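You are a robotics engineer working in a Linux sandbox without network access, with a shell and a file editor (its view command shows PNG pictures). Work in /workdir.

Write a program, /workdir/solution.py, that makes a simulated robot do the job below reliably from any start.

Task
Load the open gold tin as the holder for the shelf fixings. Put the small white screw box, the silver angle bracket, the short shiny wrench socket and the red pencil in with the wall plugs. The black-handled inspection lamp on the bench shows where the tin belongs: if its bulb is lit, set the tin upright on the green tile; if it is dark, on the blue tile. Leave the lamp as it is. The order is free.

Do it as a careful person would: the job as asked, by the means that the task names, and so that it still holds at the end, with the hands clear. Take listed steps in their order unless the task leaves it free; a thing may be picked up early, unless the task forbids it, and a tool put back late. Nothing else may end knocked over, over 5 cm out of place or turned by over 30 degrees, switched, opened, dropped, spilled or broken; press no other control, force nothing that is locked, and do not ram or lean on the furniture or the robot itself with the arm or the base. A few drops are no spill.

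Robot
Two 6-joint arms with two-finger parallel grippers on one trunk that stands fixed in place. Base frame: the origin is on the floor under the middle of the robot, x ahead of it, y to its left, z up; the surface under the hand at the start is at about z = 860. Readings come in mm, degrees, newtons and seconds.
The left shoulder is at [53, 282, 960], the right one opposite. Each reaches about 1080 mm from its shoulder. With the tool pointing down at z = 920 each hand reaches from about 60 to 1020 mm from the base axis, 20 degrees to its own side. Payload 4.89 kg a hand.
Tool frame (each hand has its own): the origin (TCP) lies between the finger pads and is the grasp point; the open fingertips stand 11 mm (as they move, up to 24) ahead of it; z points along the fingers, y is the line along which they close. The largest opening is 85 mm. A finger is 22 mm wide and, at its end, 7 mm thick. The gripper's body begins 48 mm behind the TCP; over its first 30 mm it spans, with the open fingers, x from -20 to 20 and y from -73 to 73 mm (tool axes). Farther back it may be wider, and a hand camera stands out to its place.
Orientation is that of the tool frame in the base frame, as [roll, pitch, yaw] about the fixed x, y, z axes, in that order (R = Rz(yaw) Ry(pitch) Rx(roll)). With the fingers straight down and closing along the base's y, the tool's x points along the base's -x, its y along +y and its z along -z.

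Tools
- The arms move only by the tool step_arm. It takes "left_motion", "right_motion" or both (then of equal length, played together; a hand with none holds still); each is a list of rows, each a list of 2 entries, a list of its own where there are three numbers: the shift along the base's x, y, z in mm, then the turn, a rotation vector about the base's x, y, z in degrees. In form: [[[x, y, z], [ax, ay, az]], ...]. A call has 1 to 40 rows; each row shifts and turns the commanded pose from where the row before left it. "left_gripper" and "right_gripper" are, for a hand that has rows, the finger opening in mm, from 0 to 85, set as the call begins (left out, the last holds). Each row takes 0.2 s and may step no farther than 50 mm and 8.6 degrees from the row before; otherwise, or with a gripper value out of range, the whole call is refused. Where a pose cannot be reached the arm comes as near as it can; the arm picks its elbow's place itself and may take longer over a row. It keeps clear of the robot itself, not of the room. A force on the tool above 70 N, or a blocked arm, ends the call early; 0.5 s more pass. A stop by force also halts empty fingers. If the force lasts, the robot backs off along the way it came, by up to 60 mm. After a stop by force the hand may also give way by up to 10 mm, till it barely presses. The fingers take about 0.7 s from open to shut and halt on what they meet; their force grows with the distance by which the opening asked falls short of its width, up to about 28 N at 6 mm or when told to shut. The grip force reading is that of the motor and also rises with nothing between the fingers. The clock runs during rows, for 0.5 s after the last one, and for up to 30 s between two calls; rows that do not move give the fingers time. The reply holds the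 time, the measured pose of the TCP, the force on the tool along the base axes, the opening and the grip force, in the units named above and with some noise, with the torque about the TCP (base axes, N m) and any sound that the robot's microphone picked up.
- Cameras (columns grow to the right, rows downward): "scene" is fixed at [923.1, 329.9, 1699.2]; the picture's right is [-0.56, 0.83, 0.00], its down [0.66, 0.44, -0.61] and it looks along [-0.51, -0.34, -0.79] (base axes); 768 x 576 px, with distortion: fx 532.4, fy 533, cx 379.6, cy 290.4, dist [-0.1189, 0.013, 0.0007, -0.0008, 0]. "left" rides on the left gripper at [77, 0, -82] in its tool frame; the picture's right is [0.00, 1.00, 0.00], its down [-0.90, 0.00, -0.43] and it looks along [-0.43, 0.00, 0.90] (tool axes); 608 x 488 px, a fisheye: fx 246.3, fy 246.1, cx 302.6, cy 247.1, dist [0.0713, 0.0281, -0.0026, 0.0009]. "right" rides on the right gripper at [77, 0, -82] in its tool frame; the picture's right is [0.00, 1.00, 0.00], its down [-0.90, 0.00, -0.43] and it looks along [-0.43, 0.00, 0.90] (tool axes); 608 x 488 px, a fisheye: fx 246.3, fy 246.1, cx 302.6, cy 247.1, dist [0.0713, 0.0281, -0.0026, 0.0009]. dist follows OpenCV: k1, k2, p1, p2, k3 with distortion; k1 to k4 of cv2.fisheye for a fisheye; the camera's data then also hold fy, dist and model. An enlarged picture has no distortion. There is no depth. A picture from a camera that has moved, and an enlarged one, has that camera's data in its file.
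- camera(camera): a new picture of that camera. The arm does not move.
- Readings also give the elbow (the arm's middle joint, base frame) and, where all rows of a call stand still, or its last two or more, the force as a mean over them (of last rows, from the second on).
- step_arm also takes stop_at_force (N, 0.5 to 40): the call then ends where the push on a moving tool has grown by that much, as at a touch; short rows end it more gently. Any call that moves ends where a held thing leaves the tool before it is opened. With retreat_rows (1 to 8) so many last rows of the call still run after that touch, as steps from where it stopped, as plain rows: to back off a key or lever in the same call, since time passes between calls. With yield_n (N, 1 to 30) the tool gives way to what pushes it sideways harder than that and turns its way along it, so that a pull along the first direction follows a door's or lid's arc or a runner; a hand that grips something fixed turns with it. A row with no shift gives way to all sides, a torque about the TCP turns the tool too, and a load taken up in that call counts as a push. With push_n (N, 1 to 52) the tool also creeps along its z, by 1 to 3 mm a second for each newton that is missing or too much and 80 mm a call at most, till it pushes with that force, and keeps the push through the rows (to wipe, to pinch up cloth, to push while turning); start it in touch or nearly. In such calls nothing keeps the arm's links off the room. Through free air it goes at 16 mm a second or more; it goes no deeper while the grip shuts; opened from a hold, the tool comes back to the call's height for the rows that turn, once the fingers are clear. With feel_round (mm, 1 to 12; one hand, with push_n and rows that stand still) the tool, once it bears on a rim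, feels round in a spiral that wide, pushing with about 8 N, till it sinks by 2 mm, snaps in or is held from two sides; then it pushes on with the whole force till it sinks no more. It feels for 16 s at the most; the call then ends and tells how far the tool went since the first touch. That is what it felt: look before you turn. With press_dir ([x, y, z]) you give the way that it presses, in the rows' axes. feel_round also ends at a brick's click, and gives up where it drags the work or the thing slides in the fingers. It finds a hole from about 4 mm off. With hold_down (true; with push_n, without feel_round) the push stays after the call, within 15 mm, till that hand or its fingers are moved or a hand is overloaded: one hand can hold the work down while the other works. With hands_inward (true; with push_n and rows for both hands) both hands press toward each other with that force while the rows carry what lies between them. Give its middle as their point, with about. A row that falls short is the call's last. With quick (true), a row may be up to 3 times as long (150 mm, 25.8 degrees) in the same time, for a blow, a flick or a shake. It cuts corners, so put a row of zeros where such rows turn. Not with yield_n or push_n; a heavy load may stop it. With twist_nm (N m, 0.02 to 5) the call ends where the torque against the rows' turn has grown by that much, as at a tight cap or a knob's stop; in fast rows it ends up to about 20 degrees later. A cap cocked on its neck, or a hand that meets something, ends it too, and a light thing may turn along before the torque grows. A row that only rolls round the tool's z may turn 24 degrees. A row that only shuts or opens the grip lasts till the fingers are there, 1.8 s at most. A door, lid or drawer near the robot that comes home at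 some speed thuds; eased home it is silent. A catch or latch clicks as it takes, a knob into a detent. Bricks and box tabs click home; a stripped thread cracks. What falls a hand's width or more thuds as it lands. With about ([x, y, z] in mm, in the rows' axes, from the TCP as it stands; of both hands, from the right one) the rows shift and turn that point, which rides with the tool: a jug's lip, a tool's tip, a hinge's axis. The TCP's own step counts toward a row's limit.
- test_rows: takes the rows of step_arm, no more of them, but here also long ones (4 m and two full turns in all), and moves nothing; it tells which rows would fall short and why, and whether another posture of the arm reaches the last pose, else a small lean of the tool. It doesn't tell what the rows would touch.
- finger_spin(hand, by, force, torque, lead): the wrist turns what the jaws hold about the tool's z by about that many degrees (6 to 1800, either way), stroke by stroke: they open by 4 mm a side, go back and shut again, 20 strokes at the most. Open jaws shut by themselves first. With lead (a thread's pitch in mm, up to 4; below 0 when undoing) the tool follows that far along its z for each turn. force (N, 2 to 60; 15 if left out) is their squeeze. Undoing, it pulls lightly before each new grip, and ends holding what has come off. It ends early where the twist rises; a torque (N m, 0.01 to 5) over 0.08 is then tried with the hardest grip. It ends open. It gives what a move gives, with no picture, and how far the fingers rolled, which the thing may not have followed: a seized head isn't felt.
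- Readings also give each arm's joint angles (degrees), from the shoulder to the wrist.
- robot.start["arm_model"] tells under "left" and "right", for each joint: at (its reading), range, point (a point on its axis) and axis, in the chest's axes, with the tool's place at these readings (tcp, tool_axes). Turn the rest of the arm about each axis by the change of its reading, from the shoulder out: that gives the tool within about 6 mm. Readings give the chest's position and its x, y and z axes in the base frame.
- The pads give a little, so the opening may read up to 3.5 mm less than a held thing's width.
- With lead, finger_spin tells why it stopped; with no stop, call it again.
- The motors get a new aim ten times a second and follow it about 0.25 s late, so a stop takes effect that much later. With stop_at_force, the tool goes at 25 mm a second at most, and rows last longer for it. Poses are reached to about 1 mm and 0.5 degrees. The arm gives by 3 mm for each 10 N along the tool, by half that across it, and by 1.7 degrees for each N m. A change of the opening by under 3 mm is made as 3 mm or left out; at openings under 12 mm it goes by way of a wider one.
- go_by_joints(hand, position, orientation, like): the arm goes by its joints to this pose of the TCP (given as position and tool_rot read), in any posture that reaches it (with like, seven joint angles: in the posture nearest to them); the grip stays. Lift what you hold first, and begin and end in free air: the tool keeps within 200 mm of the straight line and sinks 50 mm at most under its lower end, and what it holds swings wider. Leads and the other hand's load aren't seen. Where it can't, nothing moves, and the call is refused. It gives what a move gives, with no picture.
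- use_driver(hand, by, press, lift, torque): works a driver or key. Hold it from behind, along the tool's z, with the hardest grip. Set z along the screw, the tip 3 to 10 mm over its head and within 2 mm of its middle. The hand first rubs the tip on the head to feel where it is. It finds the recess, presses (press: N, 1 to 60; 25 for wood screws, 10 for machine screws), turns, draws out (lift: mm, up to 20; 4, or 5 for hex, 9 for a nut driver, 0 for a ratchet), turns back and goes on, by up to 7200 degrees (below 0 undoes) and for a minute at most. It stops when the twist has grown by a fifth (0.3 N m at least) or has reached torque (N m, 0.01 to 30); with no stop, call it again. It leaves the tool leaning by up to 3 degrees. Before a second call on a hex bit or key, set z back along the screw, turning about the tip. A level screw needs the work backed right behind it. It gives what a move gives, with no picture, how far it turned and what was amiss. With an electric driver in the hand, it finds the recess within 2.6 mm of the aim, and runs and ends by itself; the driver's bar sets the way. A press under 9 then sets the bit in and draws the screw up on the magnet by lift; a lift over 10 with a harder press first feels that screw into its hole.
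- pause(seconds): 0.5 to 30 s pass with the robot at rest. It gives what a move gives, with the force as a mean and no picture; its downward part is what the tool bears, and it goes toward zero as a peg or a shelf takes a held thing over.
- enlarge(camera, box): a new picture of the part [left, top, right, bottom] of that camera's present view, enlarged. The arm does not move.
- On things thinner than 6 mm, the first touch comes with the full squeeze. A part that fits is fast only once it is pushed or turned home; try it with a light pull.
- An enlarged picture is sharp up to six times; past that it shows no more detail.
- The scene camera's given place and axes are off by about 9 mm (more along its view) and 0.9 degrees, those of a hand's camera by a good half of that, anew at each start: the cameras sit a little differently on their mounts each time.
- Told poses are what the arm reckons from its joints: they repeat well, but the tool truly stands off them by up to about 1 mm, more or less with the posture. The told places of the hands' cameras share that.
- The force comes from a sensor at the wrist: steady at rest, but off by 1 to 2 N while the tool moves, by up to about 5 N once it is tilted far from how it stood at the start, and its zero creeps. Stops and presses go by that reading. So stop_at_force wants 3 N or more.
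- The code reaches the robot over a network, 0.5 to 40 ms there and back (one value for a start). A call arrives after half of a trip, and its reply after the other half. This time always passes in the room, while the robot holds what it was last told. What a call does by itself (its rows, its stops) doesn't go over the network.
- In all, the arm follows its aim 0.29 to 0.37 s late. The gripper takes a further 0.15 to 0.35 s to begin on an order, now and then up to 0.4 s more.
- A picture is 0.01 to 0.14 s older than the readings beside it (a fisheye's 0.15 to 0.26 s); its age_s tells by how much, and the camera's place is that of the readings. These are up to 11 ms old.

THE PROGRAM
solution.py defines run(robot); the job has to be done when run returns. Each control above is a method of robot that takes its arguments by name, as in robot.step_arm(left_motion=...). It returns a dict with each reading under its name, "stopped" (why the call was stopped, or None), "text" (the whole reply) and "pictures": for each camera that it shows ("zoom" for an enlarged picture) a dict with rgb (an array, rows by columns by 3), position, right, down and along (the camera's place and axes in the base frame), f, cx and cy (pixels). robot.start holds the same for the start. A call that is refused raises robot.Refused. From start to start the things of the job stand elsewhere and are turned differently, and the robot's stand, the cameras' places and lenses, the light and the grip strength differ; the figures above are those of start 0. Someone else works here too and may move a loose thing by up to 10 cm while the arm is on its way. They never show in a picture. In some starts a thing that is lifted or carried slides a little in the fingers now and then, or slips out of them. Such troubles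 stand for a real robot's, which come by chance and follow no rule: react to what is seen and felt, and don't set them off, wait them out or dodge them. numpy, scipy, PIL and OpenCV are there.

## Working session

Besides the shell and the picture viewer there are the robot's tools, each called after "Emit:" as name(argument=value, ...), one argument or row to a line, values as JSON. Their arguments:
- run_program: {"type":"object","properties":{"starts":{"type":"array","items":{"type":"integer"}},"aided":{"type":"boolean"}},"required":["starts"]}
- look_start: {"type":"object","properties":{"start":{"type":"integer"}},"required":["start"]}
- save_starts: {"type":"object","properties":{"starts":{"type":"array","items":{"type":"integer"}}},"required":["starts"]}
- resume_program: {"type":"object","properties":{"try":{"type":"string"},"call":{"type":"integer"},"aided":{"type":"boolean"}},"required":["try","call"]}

Start 0 reads:
t: 0.0
left_position: [564.7, 259.2, 1181.7]
left_tool_rot: [-180.0, 0.0, -179.9]
left_ft_force: [0.0, 0.0, 0.0]
left_wrist_torque: [0.0, 0.0, 0.0]
left_width: 85.2
left_grasp_force: 0.1
left_joint angles: [3.0, 3.0, 0.0, 81.2, 84.2, 90.0, 3.1]
left_elbow: [82.0, 412.0, 1384.0]
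right_position: [368.4, -123.4, 1253.5]
right_tool_rot: [-180.0, 0.1, -180.0]
right_ft_force: [0.0, 0.0, 0.0]
right_wrist_torque: [0.0, 0.0, 0.0]
right_width: 85.2
right_grasp_force: 0.1
right_joint angles: [25.6, -9.3, 0.0, 82.1, 72.9, 90.0, 25.7]
right_elbow: [-5.2, -443.1, 1379.0]
chest position: [0.0, -0.1, 960.1]
chest axes: [[1.0, 0.0, 0.0], [0.0, 1.0, 0.0], [0.0, 0.0, 1.0]]
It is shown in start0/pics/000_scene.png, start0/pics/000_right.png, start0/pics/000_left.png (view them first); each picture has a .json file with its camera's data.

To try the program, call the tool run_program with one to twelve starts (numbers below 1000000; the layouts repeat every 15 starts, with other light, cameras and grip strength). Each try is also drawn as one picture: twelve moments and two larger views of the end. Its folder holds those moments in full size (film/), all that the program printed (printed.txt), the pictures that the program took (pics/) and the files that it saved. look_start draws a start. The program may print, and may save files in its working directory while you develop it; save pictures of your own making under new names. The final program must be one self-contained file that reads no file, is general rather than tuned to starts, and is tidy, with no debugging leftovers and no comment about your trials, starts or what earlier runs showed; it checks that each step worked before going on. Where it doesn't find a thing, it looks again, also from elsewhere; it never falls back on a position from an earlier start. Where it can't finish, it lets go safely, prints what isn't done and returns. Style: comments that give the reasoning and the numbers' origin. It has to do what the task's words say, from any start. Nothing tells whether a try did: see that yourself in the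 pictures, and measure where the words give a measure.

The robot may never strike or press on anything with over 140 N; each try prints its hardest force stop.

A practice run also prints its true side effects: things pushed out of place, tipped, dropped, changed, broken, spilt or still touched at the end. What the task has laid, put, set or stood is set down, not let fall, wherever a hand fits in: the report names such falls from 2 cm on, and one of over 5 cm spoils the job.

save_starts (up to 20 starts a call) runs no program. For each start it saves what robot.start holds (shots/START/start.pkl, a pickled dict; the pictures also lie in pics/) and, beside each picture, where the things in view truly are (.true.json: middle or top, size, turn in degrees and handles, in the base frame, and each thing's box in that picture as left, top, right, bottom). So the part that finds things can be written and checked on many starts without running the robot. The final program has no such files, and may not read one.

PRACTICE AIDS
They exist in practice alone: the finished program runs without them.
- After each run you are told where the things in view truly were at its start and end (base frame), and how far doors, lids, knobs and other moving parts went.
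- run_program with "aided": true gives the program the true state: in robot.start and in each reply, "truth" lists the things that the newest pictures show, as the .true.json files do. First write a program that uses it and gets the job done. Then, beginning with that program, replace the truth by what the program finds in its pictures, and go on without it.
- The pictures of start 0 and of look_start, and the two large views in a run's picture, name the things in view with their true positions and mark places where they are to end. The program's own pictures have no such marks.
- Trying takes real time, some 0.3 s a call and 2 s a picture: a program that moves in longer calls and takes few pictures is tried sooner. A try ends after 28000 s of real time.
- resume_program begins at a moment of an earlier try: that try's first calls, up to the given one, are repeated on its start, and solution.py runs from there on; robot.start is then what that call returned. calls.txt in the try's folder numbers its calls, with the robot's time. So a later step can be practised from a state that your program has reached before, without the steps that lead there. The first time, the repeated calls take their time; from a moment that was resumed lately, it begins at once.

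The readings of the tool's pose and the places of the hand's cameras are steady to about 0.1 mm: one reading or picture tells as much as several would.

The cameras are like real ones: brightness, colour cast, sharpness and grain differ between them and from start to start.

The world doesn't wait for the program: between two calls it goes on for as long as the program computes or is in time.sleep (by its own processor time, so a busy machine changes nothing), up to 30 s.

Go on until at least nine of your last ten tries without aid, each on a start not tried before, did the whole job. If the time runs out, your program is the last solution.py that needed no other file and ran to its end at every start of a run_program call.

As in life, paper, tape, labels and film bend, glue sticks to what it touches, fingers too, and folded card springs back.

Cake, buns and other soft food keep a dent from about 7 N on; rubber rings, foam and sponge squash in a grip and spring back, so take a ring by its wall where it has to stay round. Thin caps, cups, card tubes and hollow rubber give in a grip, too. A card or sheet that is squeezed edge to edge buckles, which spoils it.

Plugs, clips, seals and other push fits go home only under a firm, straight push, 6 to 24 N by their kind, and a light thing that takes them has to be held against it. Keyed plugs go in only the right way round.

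```bash
cd /workdir; ls -laR . | head -50; cat start0/pics/*.json; nproc; free -g; python3 -V; python3 -c "import cv2, scipy, numpy; print(cv2.__version__, scipy.__version__, numpy.__version__)"; pip list 2>/dev/null
```

```text
.:
total 16
drwxr-xr-x  4 agent agent 4096 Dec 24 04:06 .
drwxr-xr-x 22 root  root  4096 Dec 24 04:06 ..
drwxr-xr-x  2 agent agent 4096 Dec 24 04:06 pics
drwxr-xr-x  3 agent agent 4096 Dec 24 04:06 start0

./pics:
total 8
drwxr-xr-x 2 agent agent 4096 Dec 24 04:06 .
drwxr-xr-x 4 agent agent 4096 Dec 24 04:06 ..

./start0:
total 12
drwxr-xr-x 3 agent agent 4096 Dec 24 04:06 .
drwxr-xr-x 4 agent agent 4096 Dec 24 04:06 ..
drwxr-xr-x 2 agent agent 4096 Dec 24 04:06 pics

./start0/pics:
total 1576
drwxr-xr-x 2 agent agent   4096 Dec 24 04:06 .
drwxr-xr-x 3 agent agent   4096 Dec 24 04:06 ..
-rw-r--r-- 1 agent agent    266 Jan  1  1970 000_left.json
-rw-r--r-- 1 agent agent 375805 Jan  1  1970 000_left.png
-rw-r--r-- 1 agent agent    269 Jan  1  1970 000_right.json
-rw-r--r-- 1 agent agent 471101 Jan  1  1970 000_right.png
-rw-r--r-- 1 agent agent    273 Jan  1  1970 000_scene.json
-rw-r--r-- 1 agent agent 738493 Jan  1  1970 000_scene.png
{"position": [487.1, 258.9, 1263.3], "right": [-0.0014, 1.0, 0.0005], "down": [0.9029, 0.001, 0.4298], "along": [0.4298, 0.0011, -0.9029], "f": 246.3, "cx": 302.6, "cy": 247.1, "fy": 246.1, "dist": [0.0713, 0.0281, -0.0026, 0.0009], "model": "fisheye", "age_s": 0.2}{"position": [291.1, -123.6, 1334.6], "right": [0.0002, 1.0, 0.0018], "down": [0.9023, -0.001, 0.4311], "along": [0.4311, 0.0015, -0.9023], "f": 246.3, "cx": 302.6, "cy": 247.1, "fy": 246.1, "dist": [0.0713, 0.0281, -0.0026, 0.0009], "model": "fisheye", "age_s": 0.187}{"position": [923.1, 329.9, 1699.2], "right": [-0.558, 0.8299, 0.0], "down": [0.6581, 0.4425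, -0.6091], "along": [-0.5055, -0.3399, -0.7931], "f": 532.4, "cx": 379.6, "cy": 290.4, "fy": 533.0, "dist": [-0.1189, 0.013, 0.0007, -0.0008, 0], "model": "radial", "age_s": 0.117}2
               total        used        free      shared  buff/cache   available
Mem:               3           0           3           0           0           3
Swap:              0           0           0
Python 3.13.15
4.12.0 1.16.1 2.3.5
```

View /workdir/start0/pics/000_scene.png

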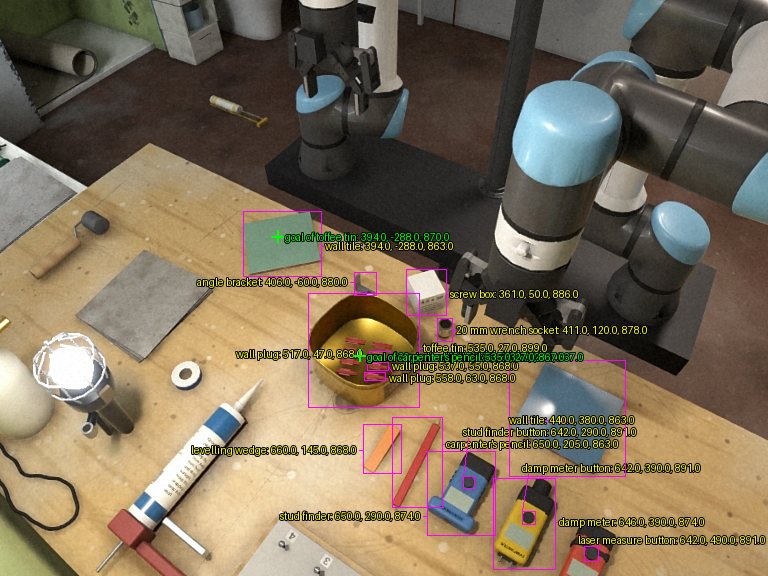

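View /workdir/start0/pics/000_right.png

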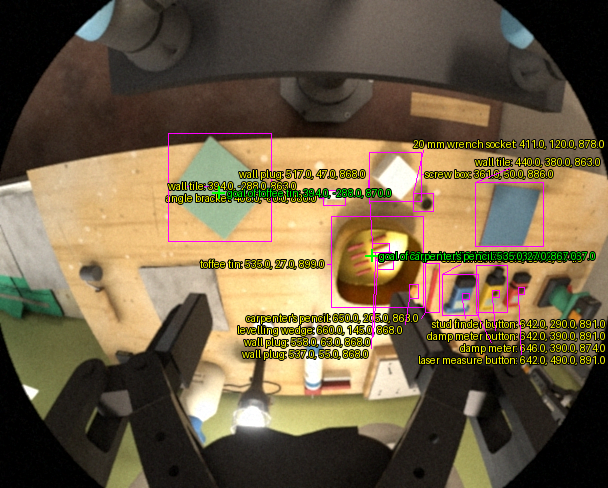

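View /workdir/start0/pics/000_left.png

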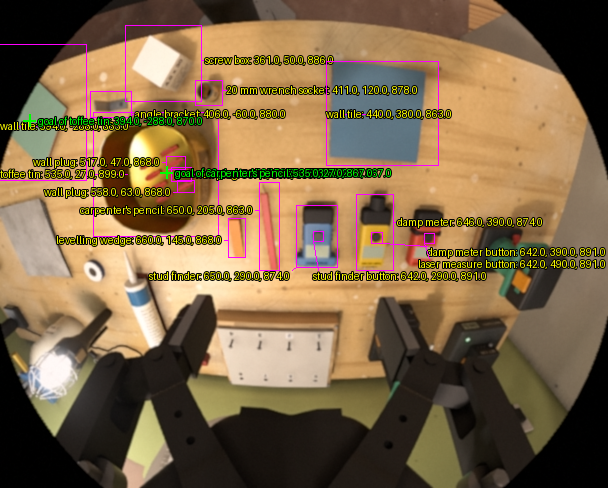

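Emit:
save_starts(
  starts=[0,1,2,3,4,5,6,7,8,9,10,11,12,13,14,15,16,17,18,19],
)

```text
shots/0: start.pkl, pics/000_scene.true.json, pics/000_right.true.json, pics/000_left.true.json
shots/1: start.pkl, pics/000_scene.true.json, pics/000_right.true.json, pics/000_left.true.json
shots/2: start.pkl, pics/000_scene.true.json, pics/000_right.true.json, pics/000_left.true.json
shots/3: start.pkl, pics/000_scene.true.json, pics/000_right.true.json, pics/000_left.true.json
shots/4: start.pkl, pics/000_scene.true.json, pics/000_right.true.json, pics/000_left.true.json
shots/5: start.pkl, pics/000_scene.true.json, pics/000_right.true.json, pics/000_left.true.json
shots/6: start.pkl, pics/000_scene.true.json, pics/000_right.true.json, pics/000_left.true.json
shots/7: start.pkl, pics/000_scene.true.json, pics/000_right.true.json, pics/000_left.true.json
shots/8: start.pkl, pics/000_scene.true.json, pics/000_right.true.json, pics/000_left.true.json
shots/9: start.pkl, pics/000_scene.true.json, pics/000_right.true.json, pics/000_left.true.json
shots/10: start.pkl, pics/000_scene.true.json, pics/000_right.true.json, pics/000_left.true.json
shots/11: start.pkl, pics/000_scene.true.json, pics/000_right.true.json, pics/000_left.true.json
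shots/12: start.pkl, pics/000_scene.true.json, pics/000_right.true.json, pics/000_left.true.json
shots/13: start.pkl, pics/000_scene.true.json, pics/000_right.true.json, pics/000_left.true.json
shots/14: start.pkl, pics/000_scene.true.json, pics/000_right.true.json, pics/000_left.true.json
shots/15: start.pkl, pics/000_scene.true.json, pics/000_right.true.json, pics/000_left.true.json
shots/16: start.pkl, pics/000_scene.true.json, pics/000_right.true.json, pics/000_left.true.json
shots/17: start.pkl, pics/000_scene.true.json, pics/000_right.true.json, pics/000_left.true.json
shots/18: start.pkl, pics/000_scene.true.json, pics/000_right.true.json, pics/000_left.true.json
shots/19: start.pkl, pics/000_scene.true.json, pics/000_right.true.json, pics/000_left.true.json
```

```bash
cd /workdir; ls shots/0/pics; cat shots/0/pics/000_scene.true.json; python3 -c "
import pickle
s=pickle.load(open('shots/0/start.pkl','rb'))
for k,v in s.items():
    if k=='pictures':
        for c,p in v.items():
            print(c,{kk:(vv if kk!='rgb' else (vv.shape,vv.dtype)) for kk,vv in p.items()})
    else: print(k,v)
"
```

```text
000_left.json
000_left.png
000_left.true.json
000_right.json
000_right.png
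000_right.true.json
000_scene.json
000_scene.png
000_scene.true.json
{"time_s": 0.0, "things": [{"name": "screw box", "centre": [361.0, 50.0, 886.0], "size": [55.0, 60.0, 52.0], "yaw": 142.0, "tilt": 0, "foot_top_z": [860.0, 912.0], "box": [406, 269, 446, 315]}, {"name": "toffee tin", "centre": [535.0, 27.0, 899.0], "size": [168.0, 168.0, 78.0], "yaw": 174.0, "tilt": 0, "foot_top_z": [860.0, 938.0], "box": [308, 293, 419, 407]}, {"name": "angle bracket", "centre": [406.0, -60.0, 880.0], "size": [40.0, 18.0, 40.0], "yaw": 90.0, "tilt": 0, "foot_top_z": [860.0, 900.0], "box": [354, 272, 376, 295]}, {"name": "20 mm wrench socket", "centre": [411.0, 120.0, 878.0], "size": [26.0, 26.0, 36.0], "yaw": -110.0, "tilt": 0, "foot_top_z": [860.0, 896.0], "box": [437, 318, 452, 341]}, {"name": "carpenter's pencil", "centre": [650.0, 205.0, 863.0], "size": [150.0, 14.0, 7.0], "yaw": -175.0, "tilt": 0, "foot_top_z": [860.0, 867.0], "box": [392, 417, 442, 507]}, {"name": "wall tile", "centre": [394.0, -288.0, 863.0], "size": [150.0, 150.0, 7.0], "yaw": 137.0, "tilt": 0, "foot_top_z": [860.0, 867.0], "box": [243, 211, 321, 276]}, {"name": "stud finder button", "centre": [642.0, 290.0, 891.0], "handles": [[642.0, 290.0, 894.0]], "moves": "slides", "axis": [0.0, 0.0, -1.0], "now": -0.0, "shut_open": [0.0, 3.0], "box": [463, 476, 474, 488]}, {"name": "stud finder", "centre": [650.0, 290.0, 874.0], "size": [74.0, 110.0, 28.0], "yaw": -90.0, "tilt": 0, "foot_top_z": [860.0, 888.0], "box": [427, 451, 495, 535]}, {"name": "damp meter button", "centre": [642.0, 390.0, 891.0], "handles": [[642.0, 390.0, 894.0]], "moves": "slides", "axis": [0.0, 0.0, -1.0], "now": -0.0, "shut_open": [0.0, 3.0], "box": [522, 511, 535, 524]}, {"name": "damp meter", "centre": [646.0, 390.0, 874.0], "size": [50.0, 141.0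, 28.0], "yaw": -90.0, "tilt": 0, "foot_top_z": [860.0, 888.0], "box": [493, 478, 555, 569]}, {"name": "levelling wedge", "centre": [660.0, 145.0, 868.0], "size": [80.0, 20.0, 16.0], "yaw": -180.0, "tilt": 0, "foot_top_z": [860.0, 876.0], "box": [363, 424, 401, 473]}, {"name": "wall tile", "centre": [440.0, 380.0, 863.0], "size": [150.0, 150.0, 7.0], "yaw": -180.0, "tilt": 0, "foot_top_z": [860.0, 867.0], "box": [509, 360, 625, 476]}, {"name": "wall plug", "centre": [558.0, 63.0, 868.0], "size": [36.0, 11.0, 8.0], "yaw": 112.0, "tilt": 22, "foot_top_z": [862.0, 873.0], "box": [364, 372, 385, 380]}, {"name": "wall plug", "centre": [537.0, 55.0, 868.0], "size": [36.0, 11.0, 8.0], "yaw": 112.0, "tilt": 22, "foot_top_z": [862.0, 873.0], "box": [367, 362, 388, 370]}, {"name": "laser measure button", "centre": [642.0, 490.0, 891.0], "handles": [[642.0, 490.0, 894.0]], "moves": "slides", "axis": [0.0, 0.0, -1.0], "now": -0.0, "shut_open": [0.0, 3.0], "box": [584, 546, 598, 561]}, {"name": "wall plug", "centre": [517.0, 47.0, 868.0], "size": [36.0, 11.0, 8.0], "yaw": 112.0, "tilt": 22, "foot_top_z": [862.0, 873.0], "box": [369, 351, 390, 359]}]}stopped None
text t: 0.0
left_position: [564.7, 259.2, 1181.7]
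left_tool_rot: [-180.0, 0.0, -179.9]
left_ft_force: [0.0, 0.0, 0.0]
left_wrist_torque: [0.0, 0.0, 0.0]
left_width: 85.2
left_grasp_force: 0.1
left_joint angles: [3.0, 3.0, 0.0, 81.2, 84.2, 90.0, 3.1]
left_elbow: [82.0, 412.0, 1384.0]
right_position: [368.4, -123.4, 1253.5]
right_tool_rot: [-180.0, 0.1, -180.0]
right_ft_force: [0.0, 0.0, 0.0]
right_wrist_torque: [0.0, 0.0, 0.0]
right_width: 85.2
right_grasp_force: 0.1
right_joint angles: [25.6, -9.3, 0.0, 82.1, 72.9, 90.0, 25.7]
right_elbow: [-5.2, -443.1, 1379.0]
chest position: [0.0, -0.1, 960.1]
chest axes: [[1.0, 0.0, 0.0], [0.0, 1.0, 0.0], [0.0, 0.0, 1.0]]
t 0.0
left_position [564.7, 259.2, 1181.7]
left_tool_rot [-180.0, 0.0, -179.9]
left_ft_force [0.0, 0.0, 0.0]
left_wrist_torque [0.0, 0.0, 0.0]
left_width 85.2
left_grasp_force 0.1
left_joint angles [3.0, 3.0, 0.0, 81.2, 84.2, 90.0, 3.1]
left_elbow [82.0, 412.0, 1384.0]
right_position [368.4, -123.4, 1253.5]
right_tool_rot [-180.0, 0.1, -180.0]
right_ft_force [0.0, 0.0, 0.0]
right_wrist_torque [0.0, 0.0, 0.0]
right_width 85.2
right_grasp_force 0.1
right_joint angles [25.6, -9.3, 0.0, 82.1, 72.9, 90.0, 25.7]
right_elbow [-5.2, -443.1, 1379.0]
chest position [0.0, -0.1, 960.1]
chest axes [[1.0, 0.0, 0.0], [0.0, 1.0, 0.0], [0.0, 0.0, 1.0]]
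scene {'position': array([ 923.1,  329.9, 1699.2]), 'right': array([-0.558 ,  0.8299,  0.    ]), 'down': array([ 0.6581,  0.4425, -0.6091]), 'along': array([-0.5055, -0.3399, -0.7931]), 'f': 532.4, 'cx': 379.6, 'cy': 290.4, 'fy': 533.0, 'dist': array([-0.1189,  0.013 ,  0.0007, -0.0008,  0.    ]), 'model': 'radial', 'age_s': 0.117, 'rgb': ((576, 768, 3), dtype('uint8'))}
right {'position': array([ 291.1, -123.6, 1334.6]), 'right': array([2.0e-04, 1.0e+00, 1.8e-03]), 'down': array([ 0.9023, -0.001 ,  0.4311]), 'along': array([ 0.4311,  0.0015, -0.9023]), 'f': 246.3, 'cx': 302.6, 'cy': 247.1, 'fy': 246.1, 'dist': array([ 0.0713,  0.0281, -0.0026,  0.0009]), 'model': 'fisheye', 'age_s': 0.187, 'rgb': ((488, 608, 3), dtype('uint8'))}
left {'position': array([ 487.1,  258.9, 1263.3]), 'right': array([-1.4e-03,  1.0e+00,  5.0e-04]), 'down': array([0.9029, 0.001 , 0.4298]), 'along': array([ 0.4298,  0.0011, -0.9029]), 'f': 246.3, 'cx': 302.6, 'cy': 247.1, 'fy': 246.1, 'dist': array([ 0.0713,  0.0281, -0.0026,  0.0009]), 'model': 'fisheye', 'age_s': 0.2, 'rgb': ((488, 608, 3), dtype('uint8'))}
arm_model {'left': {'at': [3.03, 3.02, 0.0, 81.2, 84.22, 89.98, 3.08], 'range': [[-170.0, 170.0], [-95.0, 112.0], [0.0, 0.0], [2.0, 164.0], [-66.0, 273.0], [-170.0, 170.0], [-175.0, 175.0]], 'point': [[60.0, 420.0, 0.0], [52.7, 282.2, 0.0], [52.7, 282.2, 0.0], [82.0, 411.8, 424.4], [471.5, 391.2, 463.8], [464.8, 264.4, 463.8], [564.6, 259.1, 363.8]], 'axis': [[0.0, 0.0, -1.0], [0.0528, 0.9986, 0.0], [0.0, 0.0, 0.0], [0.0528, 0.9986, 0.0], [-0.0528, -0.9986, 0.0], [0.9986, -0.0528, -0.0001], [0.0001, 0.0003, 1.0]], 'slides': [False, False, False, False, False, False, False], 'tcp': [564.6, 259.1, 221.8], 'tool_axes': [[-1.0, -0.0009, 0.0001], [-0.0009, 1.0, -0.0003], [-0.0001, -0.0003, -1.0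]]}, 'right': {'at': [25.63, -9.29, 0.0, 82.1, 72.92, 89.99, 25.66], 'range': [[-170.0, 170.0], [-95.0, 112.0], [0.0, 0.0], [2.0, 164.0], [-66.0, 273.0], [-170.0, 170.0], [-175.0, 175.0]], 'point': [[60.0, -420.0, 0.0], [0.3, -295.6, 0.0], [0.3, -295.6, 0.0], [-4.9, -443.4, 419.4], [332.8, -281.4, 535.3], [277.9, -166.9, 535.3], [368.2, -123.5, 435.4]], 'axis': [[0.0, 0.0, 1.0], [-0.4326, 0.9016, 0.0], [0.0, 0.0, 0.0], [-0.4326, 0.9016, 0.0], [0.4326, -0.9016, 0.0], [-0.9016, -0.4326, -0.0018], [0.0016, 0.0009, -1.0]], 'slides': [False, False, False, False, False, False, False], 'tcp': [368.4, -123.4, 293.4], 'tool_axes': [[-1.0, 0.0004, -0.0016], [0.0004, 1.0, 0.0009], [0.0016, 0.0009, -1.0]]}}
```

```bash
cd /workdir; mkdir -p dev; cat > dev/mont.py <<'E'
import cv2,numpy as np,sys
def mont(files,out,cols=2,scale=1.0):
    ims=[]
    for f in files:
        im=cv2.imread(f) if isinstance(f,str) else f
        if scale!=1: im=cv2.resize(im,None,fx=scale,fy=scale,interpolation=cv2.INTER_AREA if scale<1 else cv2.INTER_CUBIC)
        ims.append(im)
    h=max(i.shape[0] for i in ims);w=max(i.shape[1] for i in ims)
    rows=(len(ims)+cols-1)//cols
    M=np.zeros((rows*h,cols*w,3),np.uint8)
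    for k,i in enumerate(ims):
        M[(k//cols)*h:(k//cols)*h+i.shape[0],(k%cols)*w:(k%cols)*w+i.shape[1]]=i
    cv2.imwrite(out,M)
if __name__=='__main__':
    mont(sys.argv[4:],sys.argv[1],int(sys.argv[2]),float(sys.argv[3]))
E
for k in 0 1 2 3; do python3 dev/mont.py dev/m$k.png 2 1 $(for i in 0 1 2 3; do echo shots/$((k*4+i))/pics/000_scene.png; done); done
```

```text
(no output)
```

View /workdir/dev/m0.png

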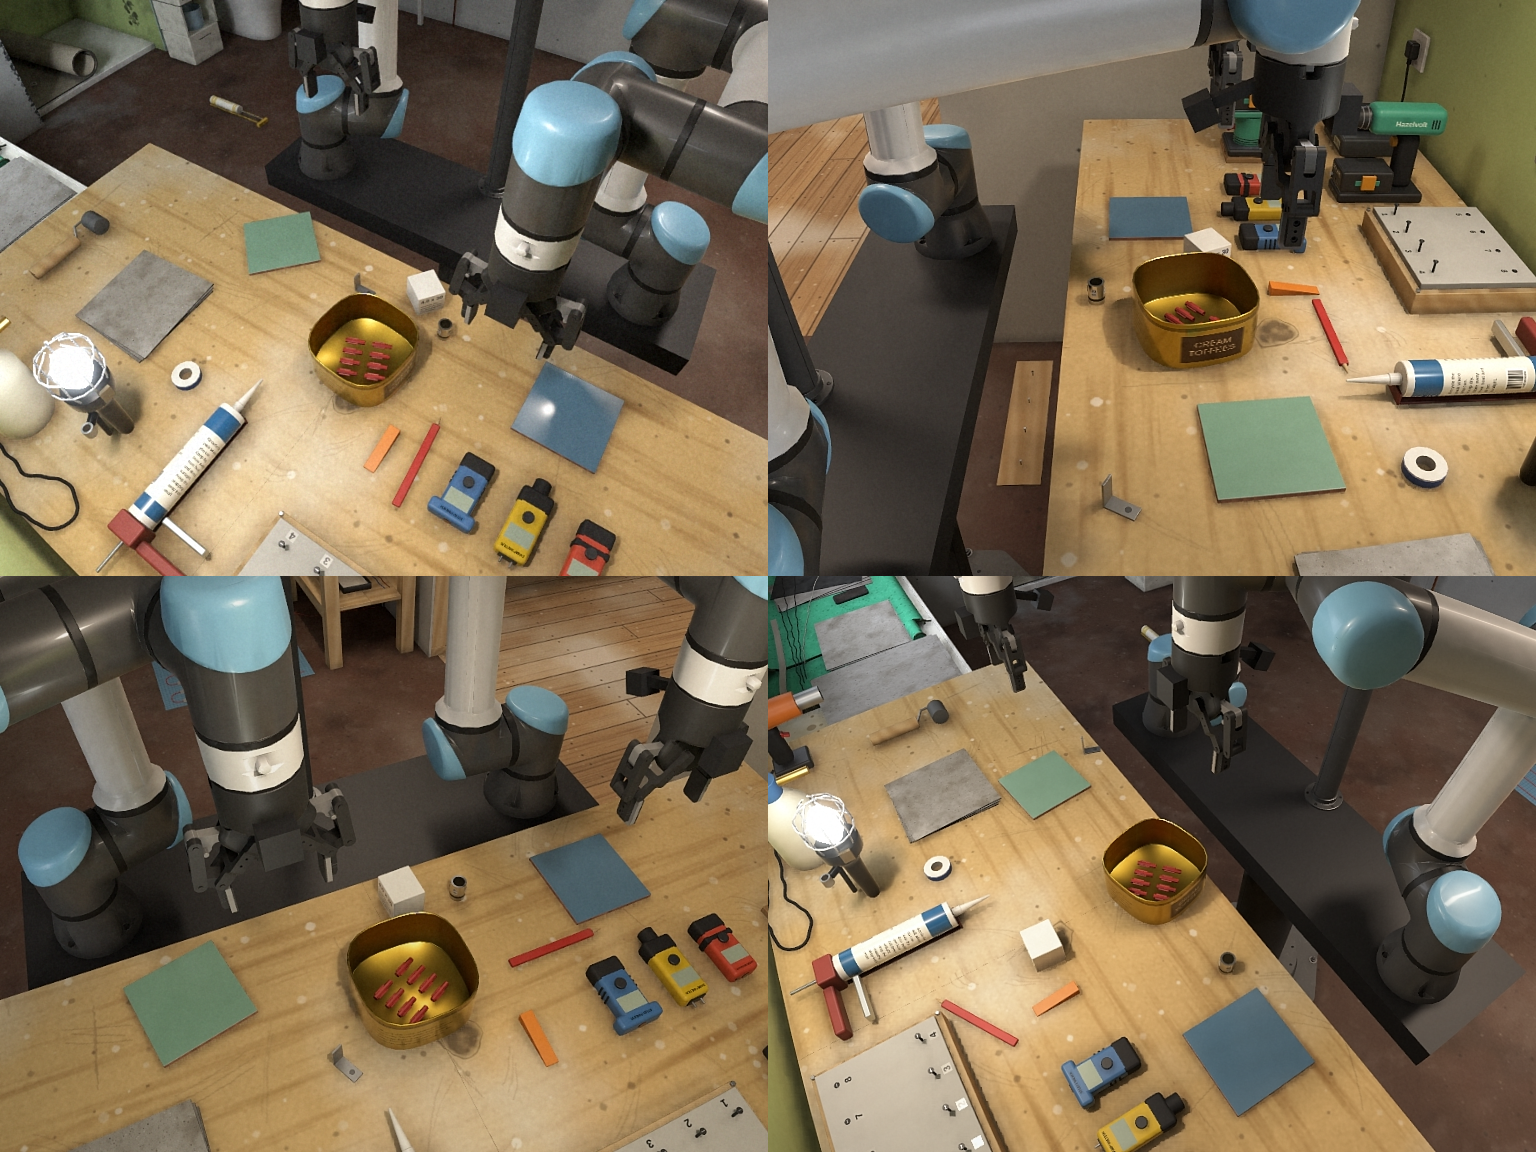

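View /workdir/dev/m1.png

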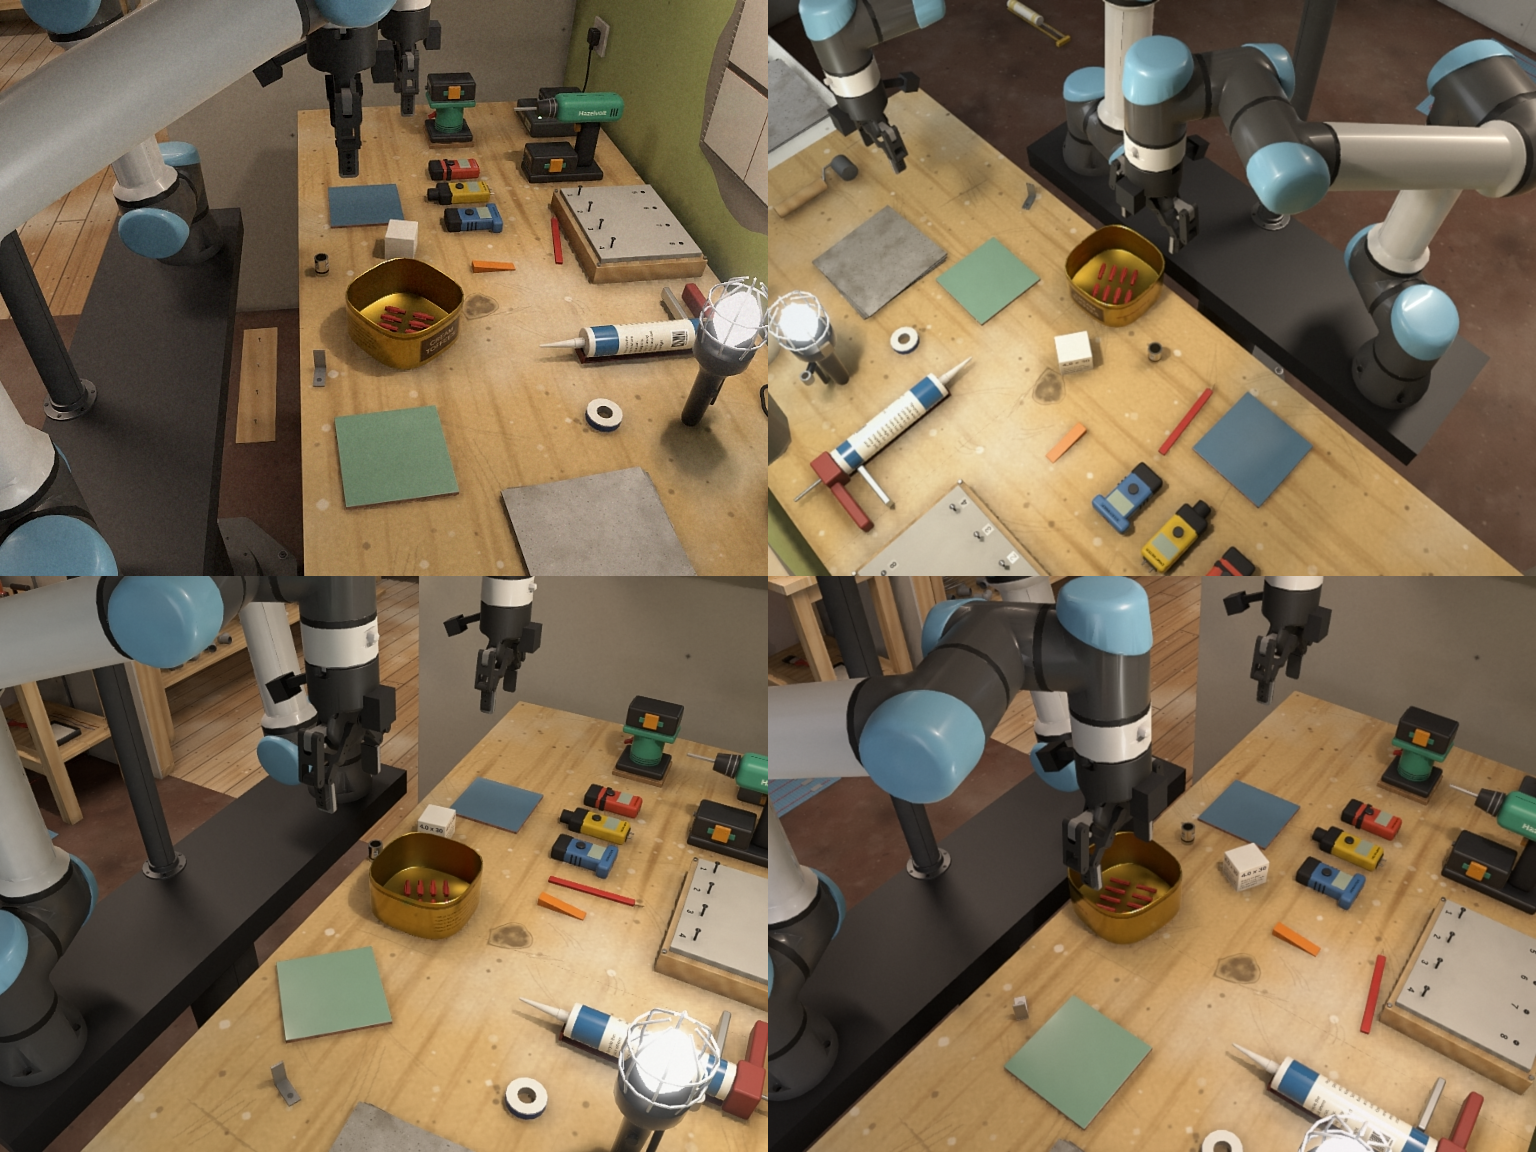

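View /workdir/dev/m2.png

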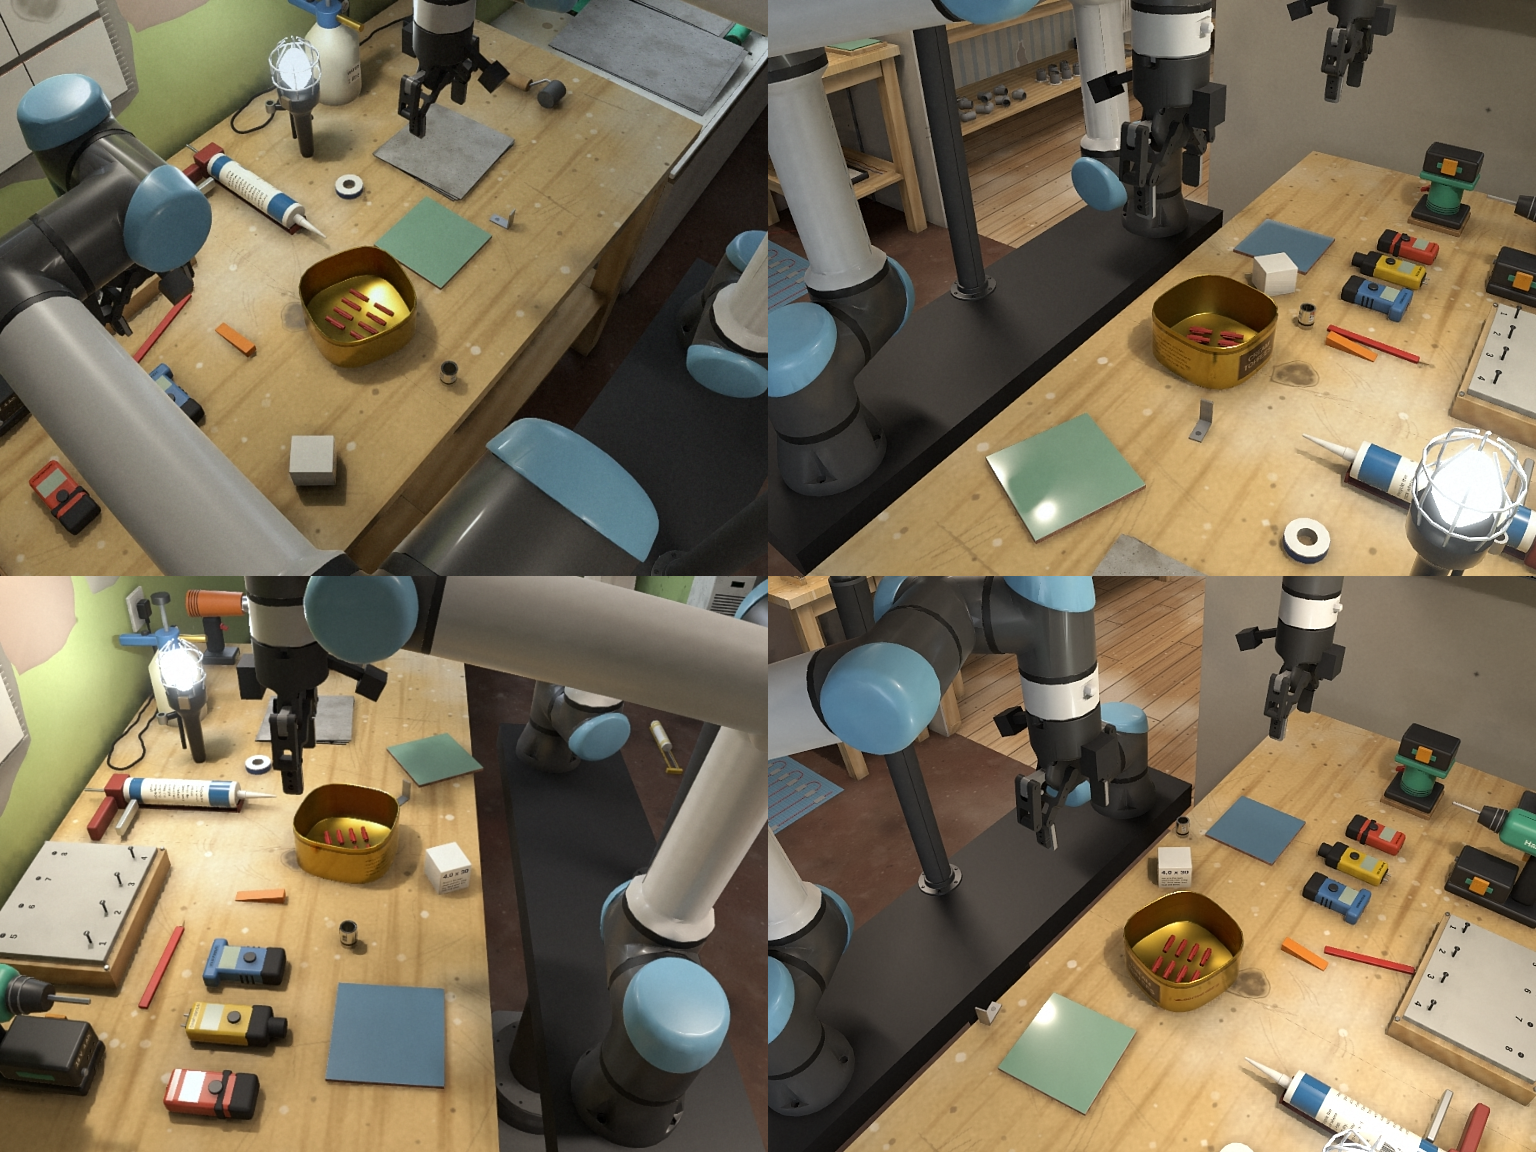

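View /workdir/dev/m3.png

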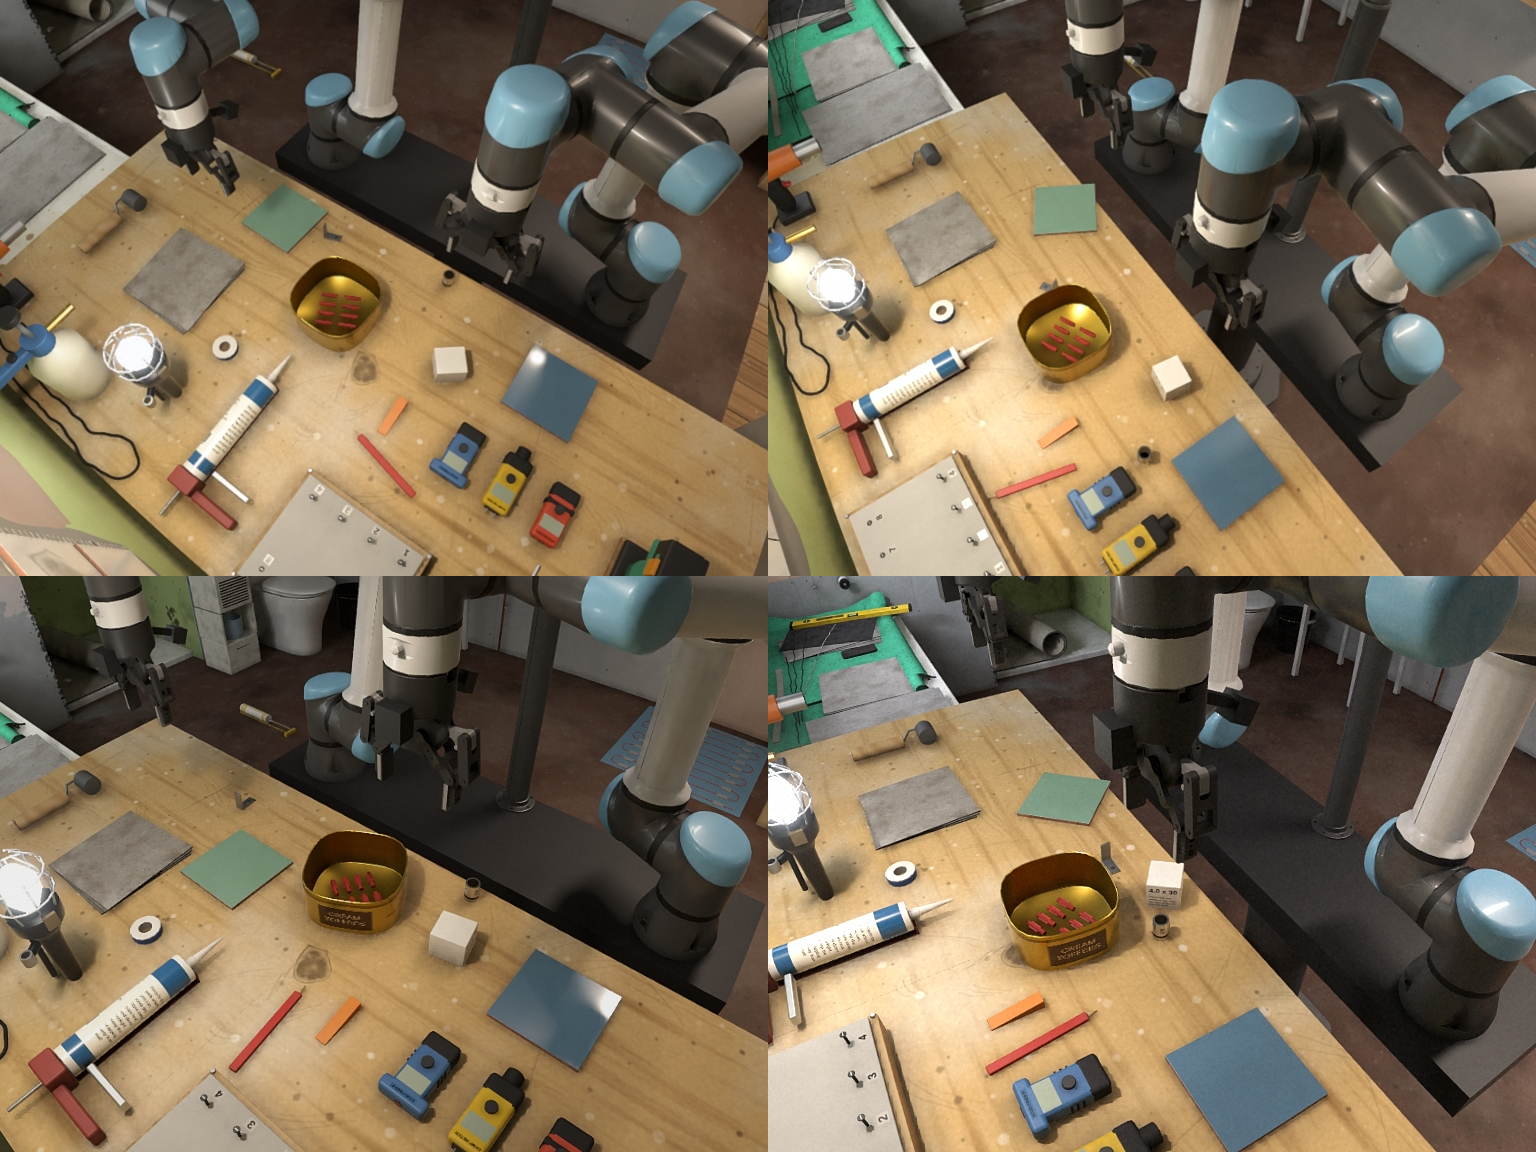

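```bash
cd /workdir; cat > dev/tab.py <<'E'
import json,pickle,glob,sys
def truth(s):
    T={}
    for c in ('scene','left','right'):
        for t in json.load(open(f'/workdir/shots/{s}/pics/000_{c}.true.json'))['things']:
            T[(t['name'],tuple(t.get('centre',t.get('top',[]))))]=t
    return list(T.values())
if __name__=='__main__':
  names=set()
  for s in range(20):
    st=pickle.load(open(f'shots/{s}/start.pkl','rb'))
    print('==',s,st['left_position'],st['left_tool_rot'],st['right_position'],st['right_tool_rot'],st['chest position'])
    out=[]
    for t in sorted(truth(s),key=lambda t:t['name']):
        names.add(t['name'])
        if 'button' in t['name'] or 'plug' in t['name'] or 'meter' in t['name']: continue
        out.append('%s %s y%d%s'%(t['name'].split()[-1],[int(v) for v in t['centre']],t['yaw'], (' '+str(t['size'])) if s<2 else ''))
    print('; '.join(out))
  print(names)
E
python3 dev/tab.py; python3 dev/mont.py dev/m0.png 4 0.65 $(for i in `seq 0 15`; do echo shots/$i/pics/000_right.png; done)
```

```text
== 0 [564.7, 259.2, 1181.7] [-180.0, 0.0, -179.9] [368.4, -123.4, 1253.5] [-180.0, 0.1, -180.0] [0.0, -0.1, 960.1]
socket [411, 120, 878] y-110 [26.0, 26.0, 36.0]; bracket [406, -60, 880] y90 [40.0, 18.0, 40.0]; pencil [650, 205, 863] y-175 [150.0, 14.0, 7.0]; wedge [660, 145, 868] y-180 [80.0, 20.0, 16.0]; box [361, 50, 886] y142 [55.0, 60.0, 52.0]; finder [650, 290, 874] y-90 [74.0, 110.0, 28.0]; tin [535, 27, 899] y174 [168.0, 168.0, 78.0]; tile [394, -288, 863] y137 [150.0, 150.0, 7.0]; tile [440, 380, 863] y-180 [150.0, 150.0, 7.0]
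== 1 [527.7, 187.4, 1150.3] [180.0, 0.0, 179.9] [535.6, -164.7, 1183.0] [179.8, 0.0, -180.0] [0.1, 0.0, 959.8]
socket [347, 130, 878] y76 [26.0, 26.0, 36.0]; bracket [382, -255, 880] y-30 [40.0, 18.0, 40.0]; pencil [691, 42, 863] y-88 [150.0, 14.0, 7.0]; wedge [660, 145, 868] y180 [80.0, 20.0, 16.0]; box [527, 223, 886] y27 [55.0, 60.0, 52.0]; finder [650, 290, 874] y-90 [74.0, 110.0, 28.0]; tin [489, 57, 899] y13 [168.0, 168.0, 78.0]; tile [559, -173, 863] y-177 [150.0, 150.0, 7.0]
== 2 [497.5, 257.8, 1232.2] [-179.9, 0.1, 180.0] [449.7, -152.2, 1235.0] [179.9, 0.1, 179.8] [0.1, 0.0, 960.2]
socket [285, 155, 878] y39; bracket [495, -117, 880] y26; pencil [436, 244, 863] y90; lamp [770, -240, 989] y180; wedge [560, 145, 868] y180; box [265, 62, 886] y-88; finder [550, 290, 874] y-90; tin [420, 10, 899] y180; tile [310, -297, 863] y-77
== 3 [373.2, 105.9, 1251.1] [180.0, 0.0, -180.0] [499.5, -253.7, 1203.1] [-180.0, -0.1, 180.0] [-0.2, -0.0, 960.1]
socket [386, 247, 878] y-28; bracket [321, -360, 880] y161; pencil [787, 115, 863] y-58; lamp [870, -240, 989] y180; box [636, 55, 886] y-4; tile [666, -420, 867] y-176; tin [394, 31, 899] y-166; tile [461, -320, 863] y8
== 4 [494.7, 263.6, 1174.7] [-180.0, 0.0, 180.0] [384.2, -55.5, 1256.6] [-180.0, 0.0, 180.0] [-0.1, -0.1, 959.9]
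socket [343, 215, 878] y53; bracket [330, -43, 880] y-96; pencil [805, 267, 863] y76; wedge [660, 195, 868] y-180; box [496, 266, 886] y165; finder [650, 340, 874] y-90; tin [473, 51, 899] y37; tile [427, -200, 863] y3; tile [440, 430, 863] y-180
== 5 [382.0, 71.1, 1234.3] [180.0, 0.1, -180.0] [549.2, -388.1, 1179.9] [-179.9, 0.0, 179.9] [0.1, 0.1, 960.2]
socket [381, 86, 878] y-159; bracket [301, -367, 880] y27; pencil [434, 214, 863] y-173; lamp [820, -290, 989] y180; box [488, -15, 886] y57; tile [616, -470, 867] y-176; tile [618, -470, 864] y-178; tile [620, -470, 861] y180; tape [690, -270, 868] y180; tin [322, -78, 899] y93; tile [490, -270, 863] y180
== 6 [480.5, 289.0, 1165.1] [180.0, -0.1, -180.0] [461.0, -110.9, 1213.8] [180.0, 0.0, -180.0] [-0.1, 0.1, 960.1]
socket [319, 159, 878] y-150; bracket [470, -309, 880] y-24; pencil [690, 261, 863] y4; wedge [660, 195, 868] y180; box [384, 273, 886] y7; finder [650, 340, 874] y-90; tin [452, 102, 899] y-180; tile [426, -143, 863] y-47; tile [440, 430, 863] y180
== 7 [462.8, 315.7, 1227.1] [180.0, 0.0, -180.0] [468.3, -74.1, 1195.7] [179.9, 0.1, -180.0] [-0.1, 0.1, 960.1]
socket [332, 295, 878] y81; bracket [330, -158, 880] y140; pencil [755, 172, 863] y102; box [467, 273, 886] y-31; finder [600, 340, 874] y-90; tin [330, 105, 899] y-103; tile [454, -172, 863] y179; tile [390, 430, 863] y180
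== 8 [587.9, 259.5, 1168.4] [-179.9, 0.0, 180.0] [525.6, -194.9, 1179.5] [180.0, 0.0, 180.0] [-0.0, -0.0, 960.0]
socket [353, -19, 878] y67; bracket [474, -335, 880] y5; pencil [771, 208, 863] y-77; wedge [660, 145, 868] y180; box [412, 217, 886] y-49; finder [650, 290, 874] y-90; tin [532, -14, 899] y67; tile [540, -220, 863] y180; tile [440, 380, 863] y180
== 9 [500.1, 254.3, 1228.9] [179.9, 0.1, -180.0] [451.8, -144.1, 1206.0] [180.0, 0.0, 180.0] [0.0, -0.1, 960.0]
socket [524, 165, 878] y-127; bracket [499, -132, 880] y-82; pencil [634, 175, 863] y-1; box [431, 238, 886] y139; finder [600, 290, 874] y-90; tin [427, 28, 899] y81; tile [394, -292, 863] y157
== 10 [503.8, 246.3, 1197.0] [-180.0, 0.0, 179.9] [541.1, -146.6, 1160.6] [180.0, 0.0, 180.0] [0.1, 0.2, 959.9]
socket [458, 226, 878] y-19; bracket [396, -127, 880] y53; pencil [726, 295, 863] y-94; lamp [820, -240, 989] y180; box [310, 78, 886] y-155; finder [600, 290, 874] y-90; tape [690, -220, 868] y180; tin [481, 15, 899] y-12; tile [331, -278, 863] y-61
== 11 [480.4, 288.6, 1224.4] [-180.0, 0.0, -180.0] [381.1, -75.8, 1241.0] [-179.9, 0.1, -180.0] [0.1, -0.1, 959.9]
socket [275, 335, 878] y134; bracket [260, -186, 880] y105; pencil [704, 247, 863] y17; wedge [610, 195, 868] y180; box [328, 225, 886] y-54; finder [600, 340, 874] y-90; tin [450, 65, 899] y-18; tile [400, -165, 863] y-173; tile [390, 430, 863] y180
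== 12 [441.2, 172.8, 1233.5] [180.0, 0.0, 180.0] [508.8, -327.2, 1151.7] [-180.0, 0.0, 180.0] [0.1, -0.1, 960.0]
socket [289, 77, 878] y-96; bracket [335, -208, 880] y108; pencil [694, 187, 863] y-103; lamp [820, -240, 989] y-180; box [464, 183, 886] y-143; tile [616, -420, 867] y-176; tile [618, -420, 864] y-178; tile [620, -420, 861] y180; tape [690, -220, 868] y-180; tin [486, -79, 899] y-2; tile [355, -339, 863] y-2
== 13 [419.2, 222.6, 1251.5] [180.0, 0.0, -179.9] [367.5, -122.8, 1258.7] [180.0, -0.1, -180.0] [-0.1, 0.1, 960.1]
socket [551, 272, 878] y148; bracket [518, -147, 880] y-58; pencil [737, 199, 863] y-13; box [426, 181, 886] y-8; tin [547, -11, 899] y-2; tile [377, -324, 863] y-119; tile [440, 380, 863] y-180
== 14 [460.5, 110.5, 1208.2] [-180.0, 0.0, 179.9] [506.0, -389.7, 1156.4] [-179.9, -0.1, -180.0] [-0.1, 0.0, 959.8]
socket [280, 109, 878] y-113; bracket [350, -404, 880] y-174; pencil [686, 24, 863] y-173; lamp [820, -290, 989] y180; wedge [610, 95, 868] y180; box [394, 146, 886] y-168; tile [616, -470, 867] y-176; tile [618, -470, 864] y-178; tile [620, -470, 861] y180; tape [690, -270, 868] y180; tin [403, -48, 899] y118; tile [490, -270, 863] y180
== 15 [499.8, 254.0, 1209.7] [-180.0, -0.1, -180.0] [510.6, -232.1, 1218.6] [-180.0, 0.0, 179.9] [-0.1, 0.0, 960.0]
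socket [411, 120, 878] y-110; bracket [406, -60, 880] y90; pencil [650, 205, 863] y-175; lamp [870, -240, 989] y180; wedge [660, 145, 868] y180; box [361, 50, 886] y142; finder [650, 290, 874] y-90; tin [535, 27, 899] y174; tile [394, -288, 863] y137; tile [440, 380, 863] y180
== 16 [492.7, 268.6, 1247.6] [-180.0, 0.0, -180.0] [439.8, -175.5, 1221.3] [180.0, 0.0, -179.9] [0.1, 0.1, 959.9]
socket [347, 130, 878] y76; bracket [382, -255, 880] y-30; pencil [691, 42, 863] y-88; box [527, 223, 886] y27; finder [650, 290, 874] y-90; tin [489, 57, 899] y13; tile [559, -173, 863] y-177; tile [440, 380, 863] y-180
== 17 [447.2, 157.6, 1217.8] [-179.9, 0.0, 179.9] [520.4, -208.9, 1164.8] [180.0, 0.0, 179.9] [-0.0, 0.1, 960.0]
socket [285, 155, 878] y39; bracket [495, -117, 880] y26; pencil [436, 244, 863] y90; lamp [770, -240, 989] y180; wedge [560, 145, 868] y180; box [265, 62, 886] y-88; tile [566, -420, 867] y-176; tape [640, -220, 868] y180; tin [420, 10, 899] y180; tile [310, -297, 863] y-77
== 18 [523.4, 199.7, 1164.2] [-179.9, -0.1, -180.0] [427.6, -204.9, 1236.9] [-180.0, 0.0, 180.0] [0.1, 0.2, 960.0]
socket [386, 247, 878] y-28; bracket [321, -360, 880] y161; pencil [787, 115, 863] y-58; wedge [660, 145, 868] y180; box [636, 55, 886] y-4; finder [650, 290, 874] y-90; tin [394, 31, 899] y-166; tile [461, -320, 863] y8; tile [440, 380, 863] y180
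== 19 [524.4, 370.6, 1208.8] [180.0, 0.0, -180.0] [540.5, -149.9, 1174.3] [-180.0, 0.0, 179.9] [0.0, 0.1, 960.2]
socket [343, 215, 878] y53; bracket [330, -43, 880] y-96; pencil [805, 267, 863] y76; lamp [870, -190, 989] y180; box [496, 266, 886] y164; finder [650, 340, 874] y-90; tape [740, -170, 868] y180; tin [473, 51, 899] y37; tile [427, -200, 863] y3; tile [440, 430, 863] y180
{'screw box', '20 mm wrench socket', 'laser measure button', 'levelling wedge', "carpenter's pencil", 'wall tile', 'small vinyl tile', 'wall plug', 'inspection lamp', 'thread tape', 'damp meter', 'stud finder button', 'stud finder', 'angle bracket', 'damp meter button', 'toffee tin'}
```

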